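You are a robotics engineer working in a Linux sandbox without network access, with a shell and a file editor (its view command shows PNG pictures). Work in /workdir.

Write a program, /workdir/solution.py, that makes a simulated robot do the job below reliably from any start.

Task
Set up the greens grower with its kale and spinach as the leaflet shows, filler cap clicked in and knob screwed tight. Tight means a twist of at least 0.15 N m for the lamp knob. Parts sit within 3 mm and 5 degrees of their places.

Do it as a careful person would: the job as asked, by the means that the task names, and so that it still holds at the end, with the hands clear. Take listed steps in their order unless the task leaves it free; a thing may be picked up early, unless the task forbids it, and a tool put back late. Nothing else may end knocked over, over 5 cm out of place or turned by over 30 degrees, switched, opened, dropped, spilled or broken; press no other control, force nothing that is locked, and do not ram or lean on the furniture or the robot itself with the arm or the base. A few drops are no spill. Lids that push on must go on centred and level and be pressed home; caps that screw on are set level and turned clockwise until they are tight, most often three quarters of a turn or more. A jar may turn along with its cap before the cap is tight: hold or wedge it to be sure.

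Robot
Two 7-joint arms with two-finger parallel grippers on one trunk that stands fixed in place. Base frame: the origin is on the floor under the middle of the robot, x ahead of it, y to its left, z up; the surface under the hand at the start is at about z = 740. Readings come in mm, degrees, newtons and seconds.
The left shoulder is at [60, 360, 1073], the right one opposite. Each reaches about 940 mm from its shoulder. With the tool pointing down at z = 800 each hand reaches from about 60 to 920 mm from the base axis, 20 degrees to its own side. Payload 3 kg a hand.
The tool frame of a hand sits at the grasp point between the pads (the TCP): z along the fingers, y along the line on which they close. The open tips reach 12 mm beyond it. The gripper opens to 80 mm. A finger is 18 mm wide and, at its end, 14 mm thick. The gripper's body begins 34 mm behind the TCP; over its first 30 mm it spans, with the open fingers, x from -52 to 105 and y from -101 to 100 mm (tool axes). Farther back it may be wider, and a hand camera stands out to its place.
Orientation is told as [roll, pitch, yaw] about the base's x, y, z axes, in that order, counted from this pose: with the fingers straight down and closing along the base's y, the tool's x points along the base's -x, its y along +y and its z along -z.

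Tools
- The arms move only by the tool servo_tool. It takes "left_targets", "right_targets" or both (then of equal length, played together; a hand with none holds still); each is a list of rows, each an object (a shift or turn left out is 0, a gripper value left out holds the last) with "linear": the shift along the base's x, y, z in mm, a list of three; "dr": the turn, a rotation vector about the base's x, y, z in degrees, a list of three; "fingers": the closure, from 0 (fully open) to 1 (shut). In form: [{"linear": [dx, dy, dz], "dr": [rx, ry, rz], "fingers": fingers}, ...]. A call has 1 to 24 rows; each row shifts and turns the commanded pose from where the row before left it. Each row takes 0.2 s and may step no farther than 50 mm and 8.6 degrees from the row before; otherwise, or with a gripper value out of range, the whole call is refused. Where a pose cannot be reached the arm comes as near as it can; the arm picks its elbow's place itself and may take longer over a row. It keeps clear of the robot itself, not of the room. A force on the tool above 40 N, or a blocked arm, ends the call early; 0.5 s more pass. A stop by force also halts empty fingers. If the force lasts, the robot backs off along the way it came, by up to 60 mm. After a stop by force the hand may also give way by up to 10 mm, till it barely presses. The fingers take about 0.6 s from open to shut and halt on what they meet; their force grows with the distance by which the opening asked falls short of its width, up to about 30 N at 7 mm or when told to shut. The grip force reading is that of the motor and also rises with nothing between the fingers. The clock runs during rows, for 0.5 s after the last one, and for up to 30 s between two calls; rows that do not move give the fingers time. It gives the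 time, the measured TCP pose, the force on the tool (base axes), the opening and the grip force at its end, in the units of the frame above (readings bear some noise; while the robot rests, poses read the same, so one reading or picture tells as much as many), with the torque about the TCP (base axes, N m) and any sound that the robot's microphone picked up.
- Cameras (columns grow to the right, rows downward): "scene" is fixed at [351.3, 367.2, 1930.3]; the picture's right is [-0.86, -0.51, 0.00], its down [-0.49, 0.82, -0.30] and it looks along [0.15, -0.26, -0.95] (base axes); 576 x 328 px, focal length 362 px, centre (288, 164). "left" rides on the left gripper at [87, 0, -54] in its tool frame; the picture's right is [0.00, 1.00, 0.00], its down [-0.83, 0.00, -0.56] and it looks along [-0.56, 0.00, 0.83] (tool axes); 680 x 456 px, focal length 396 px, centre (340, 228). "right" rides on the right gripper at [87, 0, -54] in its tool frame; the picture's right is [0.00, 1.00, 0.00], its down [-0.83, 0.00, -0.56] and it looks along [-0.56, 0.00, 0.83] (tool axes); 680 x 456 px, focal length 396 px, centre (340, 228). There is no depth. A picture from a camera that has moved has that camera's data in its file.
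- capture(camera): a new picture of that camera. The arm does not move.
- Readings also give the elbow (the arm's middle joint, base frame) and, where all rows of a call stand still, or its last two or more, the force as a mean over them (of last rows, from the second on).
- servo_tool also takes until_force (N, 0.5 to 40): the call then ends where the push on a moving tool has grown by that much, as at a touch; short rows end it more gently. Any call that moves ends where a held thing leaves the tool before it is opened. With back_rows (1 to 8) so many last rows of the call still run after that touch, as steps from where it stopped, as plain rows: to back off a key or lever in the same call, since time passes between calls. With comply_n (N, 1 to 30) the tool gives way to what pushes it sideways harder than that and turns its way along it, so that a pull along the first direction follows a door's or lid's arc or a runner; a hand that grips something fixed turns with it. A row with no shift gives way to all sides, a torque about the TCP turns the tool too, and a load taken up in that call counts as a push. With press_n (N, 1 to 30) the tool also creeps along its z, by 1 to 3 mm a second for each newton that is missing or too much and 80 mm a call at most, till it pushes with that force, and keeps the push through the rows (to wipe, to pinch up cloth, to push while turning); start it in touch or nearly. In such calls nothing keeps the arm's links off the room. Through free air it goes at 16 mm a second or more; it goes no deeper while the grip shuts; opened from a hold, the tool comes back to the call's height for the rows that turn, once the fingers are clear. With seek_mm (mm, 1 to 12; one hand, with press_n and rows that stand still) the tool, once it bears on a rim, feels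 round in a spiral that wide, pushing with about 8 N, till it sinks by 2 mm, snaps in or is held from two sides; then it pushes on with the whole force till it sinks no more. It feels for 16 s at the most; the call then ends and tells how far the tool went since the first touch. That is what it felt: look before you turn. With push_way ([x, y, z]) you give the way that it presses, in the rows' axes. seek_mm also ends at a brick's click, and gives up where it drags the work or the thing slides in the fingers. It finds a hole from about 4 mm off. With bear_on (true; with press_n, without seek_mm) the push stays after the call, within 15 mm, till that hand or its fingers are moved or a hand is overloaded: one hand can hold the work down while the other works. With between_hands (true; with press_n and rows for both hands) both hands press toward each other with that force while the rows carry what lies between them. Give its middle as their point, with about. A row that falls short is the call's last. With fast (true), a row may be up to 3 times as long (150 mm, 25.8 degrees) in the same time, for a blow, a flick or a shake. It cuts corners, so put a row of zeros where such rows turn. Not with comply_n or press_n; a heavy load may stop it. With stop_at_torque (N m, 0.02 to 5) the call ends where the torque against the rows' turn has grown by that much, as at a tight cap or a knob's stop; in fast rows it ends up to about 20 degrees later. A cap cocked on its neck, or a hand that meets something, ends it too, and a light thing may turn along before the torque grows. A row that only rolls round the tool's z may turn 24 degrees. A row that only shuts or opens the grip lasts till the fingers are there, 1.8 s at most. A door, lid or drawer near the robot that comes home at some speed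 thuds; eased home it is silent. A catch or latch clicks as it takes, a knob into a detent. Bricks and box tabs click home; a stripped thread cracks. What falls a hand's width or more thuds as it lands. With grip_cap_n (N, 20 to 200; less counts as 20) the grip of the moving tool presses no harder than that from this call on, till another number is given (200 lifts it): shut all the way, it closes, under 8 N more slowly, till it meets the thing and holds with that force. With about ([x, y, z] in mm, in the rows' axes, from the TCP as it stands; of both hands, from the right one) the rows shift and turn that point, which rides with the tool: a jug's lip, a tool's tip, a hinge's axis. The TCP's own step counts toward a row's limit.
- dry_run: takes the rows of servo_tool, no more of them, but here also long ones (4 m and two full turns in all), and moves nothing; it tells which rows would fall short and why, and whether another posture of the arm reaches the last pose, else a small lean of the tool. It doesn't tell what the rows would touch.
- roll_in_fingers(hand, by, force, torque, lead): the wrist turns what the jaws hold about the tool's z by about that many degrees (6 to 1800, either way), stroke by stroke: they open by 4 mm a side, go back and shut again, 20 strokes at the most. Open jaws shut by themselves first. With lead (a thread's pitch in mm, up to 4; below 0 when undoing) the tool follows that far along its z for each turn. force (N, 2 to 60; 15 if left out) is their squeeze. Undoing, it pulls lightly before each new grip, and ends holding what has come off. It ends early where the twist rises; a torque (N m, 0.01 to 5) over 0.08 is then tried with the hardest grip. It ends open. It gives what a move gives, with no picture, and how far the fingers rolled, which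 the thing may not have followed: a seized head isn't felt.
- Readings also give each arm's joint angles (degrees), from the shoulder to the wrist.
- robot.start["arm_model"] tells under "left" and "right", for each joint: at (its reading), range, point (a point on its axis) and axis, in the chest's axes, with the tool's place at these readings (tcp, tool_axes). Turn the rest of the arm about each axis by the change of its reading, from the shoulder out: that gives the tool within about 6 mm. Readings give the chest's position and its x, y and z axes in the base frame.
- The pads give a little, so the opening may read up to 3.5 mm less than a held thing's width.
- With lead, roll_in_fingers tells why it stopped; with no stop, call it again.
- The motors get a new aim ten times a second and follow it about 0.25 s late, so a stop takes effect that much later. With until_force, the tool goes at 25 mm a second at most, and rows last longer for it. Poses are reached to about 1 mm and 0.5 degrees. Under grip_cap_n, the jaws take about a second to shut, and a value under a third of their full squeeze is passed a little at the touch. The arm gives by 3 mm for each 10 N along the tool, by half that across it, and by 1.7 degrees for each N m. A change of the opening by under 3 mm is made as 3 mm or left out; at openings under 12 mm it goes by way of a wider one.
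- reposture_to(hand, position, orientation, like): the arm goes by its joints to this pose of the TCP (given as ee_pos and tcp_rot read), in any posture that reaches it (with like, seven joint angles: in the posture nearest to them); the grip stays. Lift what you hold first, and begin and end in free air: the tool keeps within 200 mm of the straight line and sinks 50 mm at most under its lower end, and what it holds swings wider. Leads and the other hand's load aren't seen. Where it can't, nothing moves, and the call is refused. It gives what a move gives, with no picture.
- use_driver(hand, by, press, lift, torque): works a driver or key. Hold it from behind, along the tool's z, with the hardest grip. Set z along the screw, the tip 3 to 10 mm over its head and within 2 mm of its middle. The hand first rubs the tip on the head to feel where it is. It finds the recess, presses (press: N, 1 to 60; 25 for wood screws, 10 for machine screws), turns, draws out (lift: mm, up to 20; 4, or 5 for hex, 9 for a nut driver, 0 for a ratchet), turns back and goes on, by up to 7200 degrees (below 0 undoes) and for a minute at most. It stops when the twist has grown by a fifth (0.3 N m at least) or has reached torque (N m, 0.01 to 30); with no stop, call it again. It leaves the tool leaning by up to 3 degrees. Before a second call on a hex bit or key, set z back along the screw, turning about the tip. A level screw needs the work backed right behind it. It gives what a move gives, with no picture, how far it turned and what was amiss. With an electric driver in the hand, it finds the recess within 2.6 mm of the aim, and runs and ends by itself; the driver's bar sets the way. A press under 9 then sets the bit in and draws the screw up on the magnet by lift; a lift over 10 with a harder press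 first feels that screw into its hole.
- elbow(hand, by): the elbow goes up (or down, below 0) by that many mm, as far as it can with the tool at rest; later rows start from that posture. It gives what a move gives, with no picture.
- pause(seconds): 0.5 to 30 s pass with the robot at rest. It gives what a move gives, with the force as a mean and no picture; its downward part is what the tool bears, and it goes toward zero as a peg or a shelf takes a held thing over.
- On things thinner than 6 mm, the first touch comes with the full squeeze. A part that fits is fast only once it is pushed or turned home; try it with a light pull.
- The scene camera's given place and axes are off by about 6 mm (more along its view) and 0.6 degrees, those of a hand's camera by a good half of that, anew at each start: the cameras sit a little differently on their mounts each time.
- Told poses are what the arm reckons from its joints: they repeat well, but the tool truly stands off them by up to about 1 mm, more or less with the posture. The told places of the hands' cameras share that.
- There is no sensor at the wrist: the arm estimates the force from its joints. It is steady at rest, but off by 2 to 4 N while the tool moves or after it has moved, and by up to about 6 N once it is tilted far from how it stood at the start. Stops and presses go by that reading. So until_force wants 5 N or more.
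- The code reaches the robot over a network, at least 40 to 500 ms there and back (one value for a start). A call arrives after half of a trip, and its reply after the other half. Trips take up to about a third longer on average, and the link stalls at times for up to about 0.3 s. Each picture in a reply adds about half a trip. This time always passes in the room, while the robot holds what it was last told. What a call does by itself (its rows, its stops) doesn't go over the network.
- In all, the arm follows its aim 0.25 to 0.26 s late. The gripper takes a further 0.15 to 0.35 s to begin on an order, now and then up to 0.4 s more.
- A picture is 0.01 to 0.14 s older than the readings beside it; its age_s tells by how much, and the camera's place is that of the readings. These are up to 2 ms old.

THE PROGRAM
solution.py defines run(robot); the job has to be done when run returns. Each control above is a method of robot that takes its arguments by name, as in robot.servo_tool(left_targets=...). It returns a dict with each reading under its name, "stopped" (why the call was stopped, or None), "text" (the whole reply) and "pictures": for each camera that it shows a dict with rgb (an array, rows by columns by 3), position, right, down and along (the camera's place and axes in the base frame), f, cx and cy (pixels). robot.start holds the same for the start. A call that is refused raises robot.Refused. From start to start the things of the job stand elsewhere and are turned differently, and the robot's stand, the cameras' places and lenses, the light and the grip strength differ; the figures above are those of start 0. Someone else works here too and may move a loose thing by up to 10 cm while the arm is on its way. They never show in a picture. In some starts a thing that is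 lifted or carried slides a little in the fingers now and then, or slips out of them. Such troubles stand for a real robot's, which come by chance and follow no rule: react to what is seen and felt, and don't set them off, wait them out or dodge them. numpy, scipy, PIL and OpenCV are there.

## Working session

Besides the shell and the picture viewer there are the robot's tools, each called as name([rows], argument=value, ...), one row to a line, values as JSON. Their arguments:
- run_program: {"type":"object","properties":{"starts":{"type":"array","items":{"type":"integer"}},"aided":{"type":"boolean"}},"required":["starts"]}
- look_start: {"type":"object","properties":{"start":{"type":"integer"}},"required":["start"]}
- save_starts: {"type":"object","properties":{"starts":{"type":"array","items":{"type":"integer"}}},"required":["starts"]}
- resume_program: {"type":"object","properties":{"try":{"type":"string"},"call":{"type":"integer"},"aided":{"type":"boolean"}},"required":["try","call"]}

Start 0 reads:
time_s: 0.0
left_ee_pos: [560.3, 324.7, 1102.0]
left_tcp_rot: [0.0, 0.1, 0.0]
left_wrist_force: [0.0, 0.0, 0.0]
left_moment: [0.0, 0.0, 0.0]
left_finger_gap: 80.1
left_finger_force: 0.0
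left_joint angles: [0.2, -9.2, 3.7, 124.4, 0.6, 64.8, 3.5]
left_elbow: [90.9, 355.0, 1397.9]
right_ee_pos: [490.9, -219.5, 995.9]
right_tcp_rot: [0.0, 0.0, 0.0]
right_wrist_force: [0.0, 0.0, 0.0]
right_moment: [0.0, 0.0, 0.0]
right_finger_gap: 80.1
right_finger_force: 0.0
right_joint angles: [12.7, -10.4, 5.4, 142.4, 1.3, 48.0, 17.1]
right_elbow: [82.0, -347.1, 1399.0]
chest position: [0.0, -0.0, 1073.0]
chest axes: [[1.0, 0.0, 0.0], [0.0, 1.0, 0.0], [0.0, 0.0, 1.0]]
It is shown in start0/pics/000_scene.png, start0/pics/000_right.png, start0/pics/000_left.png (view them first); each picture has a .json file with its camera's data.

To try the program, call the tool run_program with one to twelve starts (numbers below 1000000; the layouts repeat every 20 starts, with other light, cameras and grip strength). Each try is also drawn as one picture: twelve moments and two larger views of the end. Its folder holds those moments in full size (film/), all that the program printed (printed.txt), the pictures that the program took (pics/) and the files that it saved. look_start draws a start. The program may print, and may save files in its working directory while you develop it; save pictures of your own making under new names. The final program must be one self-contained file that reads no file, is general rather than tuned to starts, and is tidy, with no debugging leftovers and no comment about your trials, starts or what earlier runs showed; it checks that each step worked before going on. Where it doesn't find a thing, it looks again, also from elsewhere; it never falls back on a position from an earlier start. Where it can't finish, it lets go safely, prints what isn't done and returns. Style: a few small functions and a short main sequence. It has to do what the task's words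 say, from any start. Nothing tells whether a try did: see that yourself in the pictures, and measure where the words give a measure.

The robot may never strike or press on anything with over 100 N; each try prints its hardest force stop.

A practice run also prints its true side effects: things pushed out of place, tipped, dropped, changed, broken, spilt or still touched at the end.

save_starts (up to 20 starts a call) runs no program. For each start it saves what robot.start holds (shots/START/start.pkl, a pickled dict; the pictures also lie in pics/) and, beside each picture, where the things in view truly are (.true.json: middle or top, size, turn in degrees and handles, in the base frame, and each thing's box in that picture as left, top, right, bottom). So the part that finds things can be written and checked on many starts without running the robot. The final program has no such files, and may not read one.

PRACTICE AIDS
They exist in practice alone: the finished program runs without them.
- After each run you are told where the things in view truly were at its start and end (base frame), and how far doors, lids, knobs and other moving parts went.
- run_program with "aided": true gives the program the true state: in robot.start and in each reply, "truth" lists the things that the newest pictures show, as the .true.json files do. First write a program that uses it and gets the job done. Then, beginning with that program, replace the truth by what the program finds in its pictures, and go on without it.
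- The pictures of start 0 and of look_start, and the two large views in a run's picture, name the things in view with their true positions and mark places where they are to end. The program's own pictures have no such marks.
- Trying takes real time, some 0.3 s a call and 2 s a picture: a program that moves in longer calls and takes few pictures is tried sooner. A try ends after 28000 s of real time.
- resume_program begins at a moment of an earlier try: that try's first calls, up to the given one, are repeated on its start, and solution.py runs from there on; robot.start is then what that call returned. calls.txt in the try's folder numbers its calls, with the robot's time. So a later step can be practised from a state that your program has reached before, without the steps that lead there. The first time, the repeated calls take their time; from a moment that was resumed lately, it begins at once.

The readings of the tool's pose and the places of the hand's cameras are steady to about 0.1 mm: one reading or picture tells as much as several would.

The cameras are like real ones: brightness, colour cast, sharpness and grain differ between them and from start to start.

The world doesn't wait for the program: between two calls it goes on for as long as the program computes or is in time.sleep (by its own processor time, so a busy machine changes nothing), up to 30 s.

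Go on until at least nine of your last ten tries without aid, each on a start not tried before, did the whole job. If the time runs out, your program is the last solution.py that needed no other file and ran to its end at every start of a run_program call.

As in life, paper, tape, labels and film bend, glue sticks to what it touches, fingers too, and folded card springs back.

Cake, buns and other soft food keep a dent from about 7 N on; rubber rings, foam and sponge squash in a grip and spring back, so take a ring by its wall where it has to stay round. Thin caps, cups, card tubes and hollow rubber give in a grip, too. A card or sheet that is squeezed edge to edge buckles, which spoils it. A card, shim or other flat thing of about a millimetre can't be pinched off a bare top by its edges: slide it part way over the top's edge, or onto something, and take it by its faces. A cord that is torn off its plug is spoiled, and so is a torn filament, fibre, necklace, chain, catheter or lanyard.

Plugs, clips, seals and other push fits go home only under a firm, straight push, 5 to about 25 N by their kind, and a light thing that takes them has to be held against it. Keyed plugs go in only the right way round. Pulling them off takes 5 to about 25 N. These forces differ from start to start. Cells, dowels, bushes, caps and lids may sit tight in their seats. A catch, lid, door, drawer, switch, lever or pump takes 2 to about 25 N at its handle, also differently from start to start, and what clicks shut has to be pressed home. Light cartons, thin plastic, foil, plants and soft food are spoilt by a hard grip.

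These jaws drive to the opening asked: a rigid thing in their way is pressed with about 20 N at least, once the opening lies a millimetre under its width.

```bash
cd /workdir; ls -laR . | head -50; cat start0/pics/*.json
```

```text
.:
total 16
drwxr-xr-x  4 agent agent 4096 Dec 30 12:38 .
drwxr-xr-x 22 root  root  4096 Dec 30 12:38 ..
drwxr-xr-x  2 agent agent 4096 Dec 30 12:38 pics
drwxr-xr-x  3 agent agent 4096 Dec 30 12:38 start0

./pics:
total 8
drwxr-xr-x 2 agent agent 4096 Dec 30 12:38 .
drwxr-xr-x 4 agent agent 4096 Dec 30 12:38 ..

./start0:
total 12
drwxr-xr-x 3 agent agent 4096 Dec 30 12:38 .
drwxr-xr-x 4 agent agent 4096 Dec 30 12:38 ..
drwxr-xr-x 2 agent agent 4096 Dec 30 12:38 pics

./start0/pics:
total 1144
drwxr-xr-x 2 agent agent   4096 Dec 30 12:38 .
drwxr-xr-x 3 agent agent   4096 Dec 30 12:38 ..
-rw-r--r-- 1 agent agent    191 Jan  1  1970 000_left.json
-rw-r--r-- 1 agent agent 411698 Jan  1  1970 000_left.png
-rw-r--r-- 1 agent agent    196 Jan  1  1970 000_right.json
-rw-r--r-- 1 agent agent 438784 Jan  1  1970 000_right.png
-rw-r--r-- 1 agent agent    196 Jan  1  1970 000_scene.json
-rw-r--r-- 1 agent agent 293904 Jan  1  1970 000_scene.png
{"position": [474.1, 324.7, 1155.5], "right": [-0.0, 1.0, 0.0002], "down": [0.8284, -0.0001, 0.5601], "along": [0.5601, 0.0002, -0.8284], "f": 396.2, "cx": 340.0, "cy": 228.0, "age_s": 0.046}{"position": [403.4, -219.2, 1049.4], "right": [-0.0003, 1.0, -0.0006], "down": [0.8273, 0.0005, 0.5616], "along": [0.5616, -0.0003, -0.8273], "f": 396.2, "cx": 340.0, "cy": 228.0, "age_s": 0.026}{"position": [351.3, 367.2, 1930.3], "right": [-0.8607, -0.5092, 0.0], "down": [-0.4855, 0.8206, -0.3017], "along": [0.1536, -0.2596, -0.9534], "f": 362.0, "cx": 288.0, "cy": 164.0, "age_s": 0.08}
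```

View /workdir/start0/pics/000_scene.png

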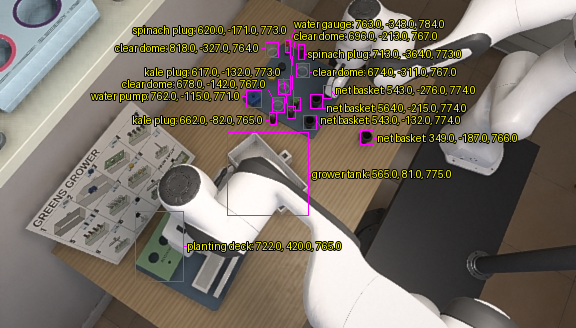

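View /workdir/start0/pics/000_right.png

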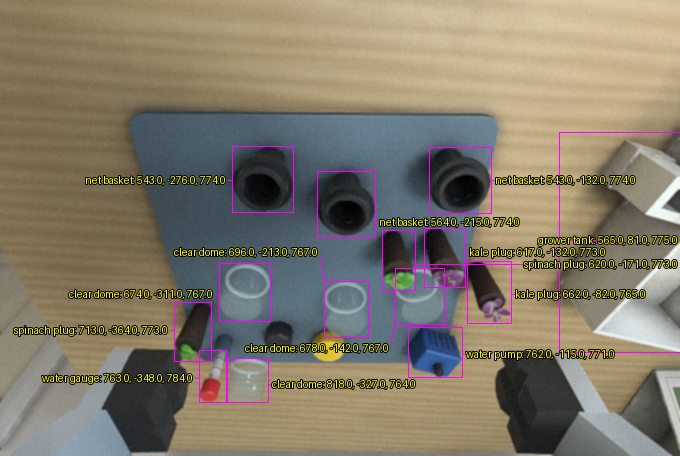

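View /workdir/start0/pics/000_left.png

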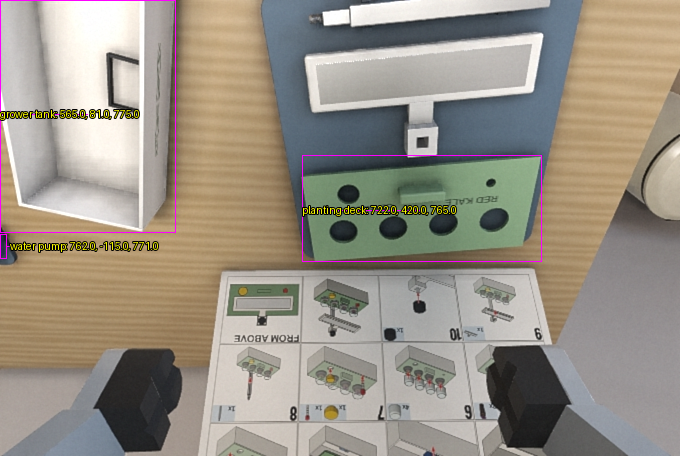

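save_starts(starts=[0,1,2,3,4,5,6,7,8,9,10,11,12,13,14,15,16,17,18,19])

```text
shots/0: start.pkl, pics/000_scene.true.json, pics/000_right.true.json, pics/000_left.true.json
shots/1: start.pkl, pics/000_scene.true.json, pics/000_right.true.json, pics/000_left.true.json
shots/2: start.pkl, pics/000_scene.true.json, pics/000_right.true.json, pics/000_left.true.json
shots/3: start.pkl, pics/000_scene.true.json, pics/000_right.true.json, pics/000_left.true.json
shots/4: start.pkl, pics/000_scene.true.json, pics/000_right.true.json, pics/000_left.true.json
shots/5: start.pkl, pics/000_scene.true.json, pics/000_right.true.json, pics/000_left.true.json
shots/6: start.pkl, pics/000_scene.true.json, pics/000_right.true.json, pics/000_left.true.json
shots/7: start.pkl, pics/000_scene.true.json, pics/000_right.true.json, pics/000_left.true.json
shots/8: start.pkl, pics/000_scene.true.json, pics/000_right.true.json, pics/000_left.true.json
shots/9: start.pkl, pics/000_scene.true.json, pics/000_right.true.json, pics/000_left.true.json
shots/10: start.pkl, pics/000_scene.true.json, pics/000_right.true.json, pics/000_left.true.json
shots/11: start.pkl, pics/000_scene.true.json, pics/000_right.true.json, pics/000_left.true.json
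shots/12: start.pkl, pics/000_scene.true.json, pics/000_right.true.json, pics/000_left.true.json
shots/13: start.pkl, pics/000_scene.true.json, pics/000_right.true.json, pics/000_left.true.json
shots/14: start.pkl, pics/000_scene.true.json, pics/000_right.true.json, pics/000_left.true.json
shots/15: start.pkl, pics/000_scene.true.json, pics/000_right.true.json, pics/000_left.true.json
shots/16: start.pkl, pics/000_scene.true.json, pics/000_right.true.json, pics/000_left.true.json
shots/17: start.pkl, pics/000_scene.true.json, pics/000_right.true.json, pics/000_left.true.json
shots/18: start.pkl, pics/000_scene.true.json, pics/000_right.true.json, pics/000_left.true.json
shots/19: start.pkl, pics/000_scene.true.json, pics/000_right.true.json, pics/000_left.true.json
```

```bash
cd /workdir; nproc; free -g; python3 -c "import cv2,scipy,numpy,PIL,sys;print(cv2.__version__,scipy.__version__,numpy.__version__,PIL.__version__,sys.version)"; pip list 2>/dev/null; which gcc g++ cc
```

```text
2
               total        used        free      shared  buff/cache   available
Mem:               3           0           3           0           0           3
Swap:              0           0           0
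4.12.0 1.16.1 2.3.5 12.3.0 3.13.15 (main, Aug  5 2026, 12:25:43) [GCC 15.3.0]which: no gcc in (/usr/local/sbin:/usr/local/bin:/usr/sbin:/usr/bin:/sbin:/bin)
which: no g++ in (/usr/local/sbin:/usr/local/bin:/usr/sbin:/usr/bin:/sbin:/bin)
which: no cc in (/usr/local/sbin:/usr/local/bin:/usr/sbin:/usr/bin:/sbin:/bin)
```

```bash
cd /workdir; ls -R shots/0; cat shots/0/pics/*.true.json; python3 -c "
import pickle
d=pickle.load(open('shots/0/start.pkl','rb'))
for k,v in d.items():
    if k=='pictures':
        for c,p in v.items(): print(c,{a:(b if a!='rgb' else b.shape) for a,b in p.items()})
    else: print(k,repr(v))
"
```

```text
shots/0:
pics
start.pkl

shots/0/pics:
000_left.json
000_left.png
000_left.true.json
000_right.json
000_right.png
000_right.true.json
000_scene.json
000_scene.png
000_scene.true.json
{"time_s": 0.0, "things": [{"name": "grower tank", "centre": [565.0, 81.0, 775.0], "size": [260.0, 156.0, 70.0], "yaw": 164.0, "tilt": 0, "foot_top_z": [740.0, 810.0], "box": [0, 0, 175, 232]}, {"name": "water pump", "centre": [762.0, -115.0, 771.0], "size": [44.0, 34.0, 46.0], "yaw": -111.0, "tilt": 0, "foot_top_z": [748.0, 794.0], "box": [0, 234, 6, 258]}, {"name": "planting deck", "centre": [722.0, 420.0, 765.0], "size": [260.0, 120.0, 34.0], "yaw": -85.0, "tilt": 0, "foot_top_z": [748.0, 782.0], "box": [302, 155, 541, 261]}, {"name": "net basket", "centre": [543.0, -132.0, 774.0], "size": [44.0, 42.0, 52.0], "yaw": -90.0, "tilt": 0, "foot_top_z": [748.0, 800.0]}, {"name": "kale plug", "centre": [662.0, -82.0, 765.0], "size": [25.0, 25.0, 50.0], "yaw": 172.0, "tilt": 0, "foot_top_z": [740.0, 790.0]}, {"name": "clear dome", "centre": [678.0, -142.0, 767.0], "size": [44.0, 44.0, 38.0], "yaw": -127.0, "tilt": 0, "foot_top_z": [748.0, 786.0]}, {"name": "net basket",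 "centre": [564.0, -215.0, 774.0], "size": [44.0, 42.0, 52.0], "yaw": 15.0, "tilt": 0, "foot_top_z": [748.0, 800.0]}, {"name": "kale plug", "centre": [617.0, -132.0, 773.0], "size": [25.0, 25.0, 50.0], "yaw": -90.0, "tilt": 0, "foot_top_z": [748.0, 798.0]}, {"name": "clear dome", "centre": [696.0, -213.0, 767.0], "size": [44.0, 44.0, 38.0], "yaw": -76.0, "tilt": 0, "foot_top_z": [748.0, 786.0]}, {"name": "net basket", "centre": [543.0, -276.0, 774.0], "size": [44.0, 42.0, 52.0], "yaw": -90.0, "tilt": 0, "foot_top_z": [748.0, 800.0]}, {"name": "spinach plug", "centre": [713.0, -364.0, 773.0], "size": [25.0, 25.0, 50.0], "yaw": 5.0, "tilt": 0, "foot_top_z": [748.0, 798.0]}, {"name": "clear dome", "centre": [674.0, -311.0, 767.0], "size": [44.0, 44.0, 38.0], "yaw": 98.0, "tilt": 0, "foot_top_z": [748.0, 786.0]}, {"name": "net basket", "centre": [349.0, -187.0, 766.0], "size": [44.0, 42.0, 52.0], "yaw": -85.0, "tilt": 0, "foot_top_z": [740.0, 792.0]}, {"name": "spinach plug", "centre": [620.0, -171.0, 773.0], "size": [25.0, 25.0, 50.0], "yaw": -93.0, "tilt": 0, "foot_top_z": [748.0, 798.0]}, {"name": "clear dome", "centre": [818.0, -327.0, 764.0], "size": [44.0, 44.0, 38.0], "yaw": -176.0, "tilt": 15, "foot_top_z": [740.0, 789.0]}, {"name": "water gauge", "centre": [763.0, -348.0, 784.0], "size": [18.0, 18.0, 72.0], "yaw": -90.0, "tilt": 0, "foot_top_z": [748.0, 820.0]}]}{"time_s": 0.0, "things": [{"name": "grower tank", "centre": [565.0, 81.0, 775.0], "size": [260.0, 156.0, 70.0], "yaw": 164.0, "tilt": 0, "foot_top_z": [740.0, 810.0], "box": [559, 132, 680, 352]}, {"name": "water pump", "centre": [762.0, -115.0, 771.0], "size": [44.0, 34.0, 46.0], "yaw": -111.0, "tilt": 0, "foot_top_z": [748.0, 794.0], "box": [408, 327, 462, 377]}, {"name": "planting deck", "centre": [722.0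, 420.0, 765.0], "size": [260.0, 120.0, 34.0], "yaw": -85.0, "tilt": 0, "foot_top_z": [748.0, 782.0]}, {"name": "net basket", "centre": [543.0, -132.0, 774.0], "size": [44.0, 42.0, 52.0], "yaw": -90.0, "tilt": 0, "foot_top_z": [748.0, 800.0], "box": [429, 147, 491, 213]}, {"name": "kale plug", "centre": [662.0, -82.0, 765.0], "size": [25.0, 25.0, 50.0], "yaw": 172.0, "tilt": 0, "foot_top_z": [740.0, 790.0], "box": [467, 261, 511, 323]}, {"name": "clear dome", "centre": [678.0, -142.0, 767.0], "size": [44.0, 44.0, 38.0], "yaw": -127.0, "tilt": 0, "foot_top_z": [748.0, 786.0], "box": [395, 268, 444, 324]}, {"name": "net basket", "centre": [564.0, -215.0, 774.0], "size": [44.0, 42.0, 52.0], "yaw": 15.0, "tilt": 0, "foot_top_z": [748.0, 800.0], "box": [317, 171, 375, 236]}, {"name": "kale plug", "centre": [617.0, -132.0, 773.0], "size": [25.0, 25.0, 50.0], "yaw": -90.0, "tilt": 0, "foot_top_z": [748.0, 798.0], "box": [424, 228, 465, 287]}, {"name": "clear dome", "centre": [696.0, -213.0, 767.0], "size": [44.0, 44.0, 38.0], "yaw": -76.0, "tilt": 0, "foot_top_z": [748.0, 786.0], "box": [324, 281, 368, 337]}, {"name": "net basket", "centre": [543.0, -276.0, 774.0], "size": [44.0, 42.0, 52.0], "yaw": -90.0, "tilt": 0, "foot_top_z": [748.0, 800.0], "box": [232, 146, 293, 212]}, {"name": "spinach plug", "centre": [713.0, -364.0, 773.0], "size": [25.0, 25.0, 50.0], "yaw": 5.0, "tilt": 0, "foot_top_z": [748.0, 798.0], "box": [174, 302, 211, 361]}, {"name": "clear dome", "centre": [674.0, -311.0, 767.0], "size": [44.0, 44.0, 38.0], "yaw": 98.0, "tilt": 0, "foot_top_z": [748.0, 786.0], "box": [219, 263, 270, 321]}, {"name": "net basket", "centre": [349.0, -187.0, 766.0], "size": [44.0, 42.0, 52.0], "yaw": -85.0, "tilt": 0, "foot_top_z": [740.0, 792.0]}, {"name": "spinach plug", "centre":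 [620.0, -171.0, 773.0], "size": [25.0, 25.0, 50.0], "yaw": -93.0, "tilt": 0, "foot_top_z": [748.0, 798.0], "box": [382, 230, 415, 290]}, {"name": "clear dome", "centre": [818.0, -327.0, 764.0], "size": [44.0, 44.0, 38.0], "yaw": -176.0, "tilt": 15, "foot_top_z": [740.0, 789.0], "box": [227, 358, 268, 402]}, {"name": "water gauge", "centre": [763.0, -348.0, 784.0], "size": [18.0, 18.0, 72.0], "yaw": -90.0, "tilt": 0, "foot_top_z": [748.0, 820.0], "box": [199, 350, 226, 402]}]}{"time_s": 0.0, "things": [{"name": "grower tank", "centre": [565.0, 81.0, 775.0], "size": [260.0, 156.0, 70.0], "yaw": 164.0, "tilt": 0, "foot_top_z": [740.0, 810.0], "box": [227, 132, 308, 215]}, {"name": "water pump", "centre": [762.0, -115.0, 771.0], "size": [44.0, 34.0, 46.0], "yaw": -111.0, "tilt": 0, "foot_top_z": [748.0, 794.0], "box": [246, 90, 261, 107]}, {"name": "planting deck", "centre": [722.0, 420.0, 765.0], "size": [260.0, 120.0, 34.0], "yaw": -85.0, "tilt": 0, "foot_top_z": [748.0, 782.0], "box": [135, 211, 183, 281]}, {"name": "net basket", "centre": [543.0, -132.0, 774.0], "size": [44.0, 42.0, 52.0], "yaw": -90.0, "tilt": 0, "foot_top_z": [748.0, 800.0], "box": [303, 115, 316, 129]}, {"name": "kale plug", "centre": [662.0, -82.0, 765.0], "size": [25.0, 25.0, 50.0], "yaw": 172.0, "tilt": 0, "foot_top_z": [740.0, 790.0], "box": [269, 112, 276, 124]}, {"name": "clear dome", "centre": [678.0, -142.0, 767.0], "size": [44.0, 44.0, 38.0], "yaw": -127.0, "tilt": 0, "foot_top_z": [748.0, 786.0], "box": [272, 97, 284, 112]}, {"name": "net basket", "centre": [564.0, -215.0, 774.0], "size": [44.0, 42.0, 52.0], "yaw": 15.0, "tilt": 0, "foot_top_z": [748.0, 800.0], "box": [310, 94, 322, 108]}, {"name": "kale plug", "centre": [617.0, -132.0, 773.0], "size": [25.0, 25.0, 50.0], "yaw": -90.0, "tilt":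 0, "foot_top_z": [748.0, 798.0], "box": [287, 106, 295, 118]}, {"name": "clear dome", "centre": [696.0, -213.0, 767.0], "size": [44.0, 44.0, 38.0], "yaw": -76.0, "tilt": 0, "foot_top_z": [748.0, 786.0], "box": [278, 79, 290, 94]}, {"name": "net basket", "centre": [543.0, -276.0, 774.0], "size": [44.0, 42.0, 52.0], "yaw": -90.0, "tilt": 0, "foot_top_z": [748.0, 800.0], "box": [323, 85, 331, 98]}, {"name": "spinach plug", "centre": [713.0, -364.0, 773.0], "size": [25.0, 25.0, 50.0], "yaw": 5.0, "tilt": 0, "foot_top_z": [748.0, 798.0], "box": [298, 44, 304, 59]}, {"name": "clear dome", "centre": [674.0, -311.0, 767.0], "size": [44.0, 44.0, 38.0], "yaw": 98.0, "tilt": 0, "foot_top_z": [748.0, 786.0], "box": [296, 63, 309, 77]}, {"name": "net basket", "centre": [349.0, -187.0, 766.0], "size": [44.0, 42.0, 52.0], "yaw": -85.0, "tilt": 0, "foot_top_z": [740.0, 792.0], "box": [360, 130, 373, 144]}, {"name": "spinach plug", "centre": [620.0, -171.0, 773.0], "size": [25.0, 25.0, 50.0], "yaw": -93.0, "tilt": 0, "foot_top_z": [748.0, 798.0], "box": [293, 97, 300, 110]}, {"name": "clear dome", "centre": [818.0, -327.0, 764.0], "size": [44.0, 44.0, 38.0], "yaw": -176.0, "tilt": 15, "foot_top_z": [740.0, 789.0], "box": [265, 42, 278, 57]}, {"name": "water gauge", "centre": [763.0, -348.0, 784.0], "size": [18.0, 18.0, 72.0], "yaw": -90.0, "tilt": 0, "foot_top_z": [748.0, 820.0], "box": [285, 40, 290, 52]}]}stopped None
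text 'time_s: 0.0\nleft_ee_pos: [560.3, 324.7, 1102.0]\nleft_tcp_rot: [0.0, 0.1, 0.0]\nleft_wrist_force: [0.0, 0.0, 0.0]\nleft_moment: [0.0, 0.0, 0.0]\nleft_finger_gap: 80.1\nleft_finger_force: 0.0\nleft_joint angles: [0.2, -9.2, 3.7, 124.4, 0.6, 64.8, 3.5]\nleft_elbow: [90.9, 355.0, 1397.9]\nright_ee_pos: [490.9, -219.5, 995.9]\nright_tcp_rot: [0.0, 0.0, 0.0]\nright_wrist_force: [0.0, 0.0, 0.0]\nright_moment: [0.0, 0.0, 0.0]\nright_finger_gap: 80.1\nright_finger_force: 0.0\nright_joint angles: [12.7, -10.4, 5.4, 142.4, 1.3, 48.0, 17.1]\nright_elbow: [82.0, -347.1, 1399.0]\nchest position: [0.0, -0.0, 1073.0]\nchest axes: [[1.0, 0.0, 0.0], [0.0, 1.0, 0.0], [0.0, 0.0, 1.0]]'
time_s 0.0
left_ee_pos [560.3, 324.7, 1102.0]
left_tcp_rot [0.0, 0.1, 0.0]
left_wrist_force [0.0, 0.0, 0.0]
left_moment [0.0, 0.0, 0.0]
left_finger_gap 80.1
left_finger_force 0.0
left_joint angles [0.2, -9.2, 3.7, 124.4, 0.6, 64.8, 3.5]
left_elbow [90.9, 355.0, 1397.9]
right_ee_pos [490.9, -219.5, 995.9]
right_tcp_rot [0.0, 0.0, 0.0]
right_wrist_force [0.0, 0.0, 0.0]
right_moment [0.0, 0.0, 0.0]
right_finger_gap 80.1
right_finger_force 0.0
right_joint angles [12.7, -10.4, 5.4, 142.4, 1.3, 48.0, 17.1]
right_elbow [82.0, -347.1, 1399.0]
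chest position [0.0, -0.0, 1073.0]
chest axes [[1.0, 0.0, 0.0], [0.0, 1.0, 0.0], [0.0, 0.0, 1.0]]
scene {'position': array([ 351.3,  367.2, 1930.3]), 'right': array([-0.8607, -0.5092,  0.    ]), 'down': array([-0.4855,  0.8206, -0.3017]), 'along': array([ 0.1536, -0.2596, -0.9534]), 'f': 362.0, 'cx': 288.0, 'cy': 164.0, 'age_s': 0.08, 'rgb': (328, 576, 3)}
right {'position': array([ 403.4, -219.2, 1049.4]), 'right': array([-3.e-04,  1.e+00, -6.e-04]), 'down': array([8.273e-01, 5.000e-04, 5.616e-01]), 'along': array([ 5.616e-01, -3.000e-04, -8.273e-01]), 'f': 396.2, 'cx': 340.0, 'cy': 228.0, 'age_s': 0.026, 'rgb': (456, 680, 3)}
left {'position': array([ 474.1,  324.7, 1155.5]), 'right': array([-0.e+00,  1.e+00,  2.e-04]), 'down': array([ 8.284e-01, -1.000e-04,  5.601e-01]), 'along': array([ 5.601e-01,  2.000e-04, -8.284e-01]), 'f': 396.2, 'cx': 340.0, 'cy': 228.0, 'age_s': 0.046, 'rgb': (456, 680, 3)}
arm_model {'left': {'at': [0.19, -9.16, 3.65, 124.39, 0.59, 64.85, 3.51], 'range': [[-164.0, 164.0], [-99.0, 99.0], [-164.0, 164.0], [6.0, 174.0], [-164.0, 164.0], [-33.0, 179.0], [-209.0, 119.0]], 'point': [[60.0, 360.0, 0.0], [60.0, 360.0, 0.0], [9.7, 360.2, 312.0], [90.9, 354.6, 325.1], [472.7, 330.3, 235.9], [472.7, 330.3, 235.9], [560.3, 324.9, 128.8]], 'axis': [[0.0, 0.0, -1.0], [0.0033, 1.0, 0.0], [0.1593, -0.0005, -0.9872], [0.0661, 0.9978, 0.0101], [-0.9028, 0.0555, 0.4265], [0.0617, 0.9981, 0.0008], [0.0016, -0.0009, 1.0]], 'slides': [False, False, False, False, False, False, False], 'tcp': [560.2, 325.0, 28.8], 'tool_axes': [[-1.0, 0.0004, 0.0016], [0.0004, 1.0, 0.0009], [-0.0016, 0.0009, -1.0]]}, 'right': {'at': [12.69, -10.39, 5.37, 142.37, 1.31, 47.97, 17.11], 'range': [[-164.0, 164.0], [-99.0, 99.0], [-164.0, 164.0], [6.0, 174.0], [-164.0, 164.0], [-33.0, 179.0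], [-209.0, 119.0]], 'point': [[60.0, -360.0, 0.0], [60.0, -360.0, 0.0], [4.4, -372.5, 310.8], [81.5, -347.2, 325.6], [406.4, -245.3, 129.9], [406.4, -245.3, 129.9], [490.5, -219.4, 22.9]], 'axis': [[0.0, 0.0, 1.0], [-0.2197, 0.9756, 0.0], [-0.1759, -0.0396, 0.9836], [-0.3086, 0.951, -0.0169], [0.7101, 0.2185, -0.6694], [-0.2941, 0.9558, 0.0001], [0.0002, 0.0001, -1.0]], 'slides': [False, False, False, False, False, False, False], 'tcp': [490.6, -219.4, -77.1], 'tool_axes': [[-1.0, 0.0, -0.0002], [0.0, 1.0, 0.0001], [0.0002, 0.0001, -1.0]]}}
```

```bash
cd /workdir; mkdir -p v; cat > util.py <<'E'
import pickle,json,numpy as np,cv2
from PIL import Image
def load(s): return pickle.load(open(f'/workdir/shots/{s}/start.pkl','rb'))
def truth(s): return json.load(open(f'/workdir/shots/{s}/pics/000_scene.true.json'))['things']
def save(name,img,k=1):
    if k!=1: img=cv2.resize(img,None,fx=k,fy=k,interpolation=cv2.INTER_CUBIC)
    Image.fromarray(img).save(f'/workdir/v/{name}.png')
E
python3 -c "
from util import *
for g in range(2):
  rows=[]
  for r in range(4):
    rows.append(np.hstack([load(min(19,g*12+r*3+c))['scene']['rgb'] for c in range(3)]))
  save(f'scenes{g}',np.vstack(rows))
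d=load(0)
save('l0',d['left']['rgb'],2.5);save('r0',d['right']['rgb'],2.5)
"
```

```text
Traceback (most recent call last):
  File "<string>", line 6, in <module>
    rows.append(np.hstack([load(min(19,g*12+r*3+c))['scene']['rgb'] for c in range(3)]))
                           ~~~~~~~~~~~~~~~~~~~~~~~~^^^^^^^^^
KeyError: 'scene'
```

View /workdir/v/scenes0.png

```text
The path /workdir/v/scenes0.png does not exist. Please provide a valid path.
```

View /workdir/v/scenes1.png

```text
The path /workdir/v/scenes1.png does not exist. Please provide a valid path.
```

```bash
cd /workdir; python3 -c "
from util import *
for g in range(2):
  rows=[]
  for r in range(4):
    rows.append(np.hstack([load(min(19,g*12+r*3+c))['pictures']['scene']['rgb'] for c in range(3)]))
  save(f'scenes{g}',np.vstack(rows))
d=load(0)['pictures']
save('l0',d['left']['rgb'],2.5);save('r0',d['right']['rgb'],2.5)
"
```

```text
(no output)
```

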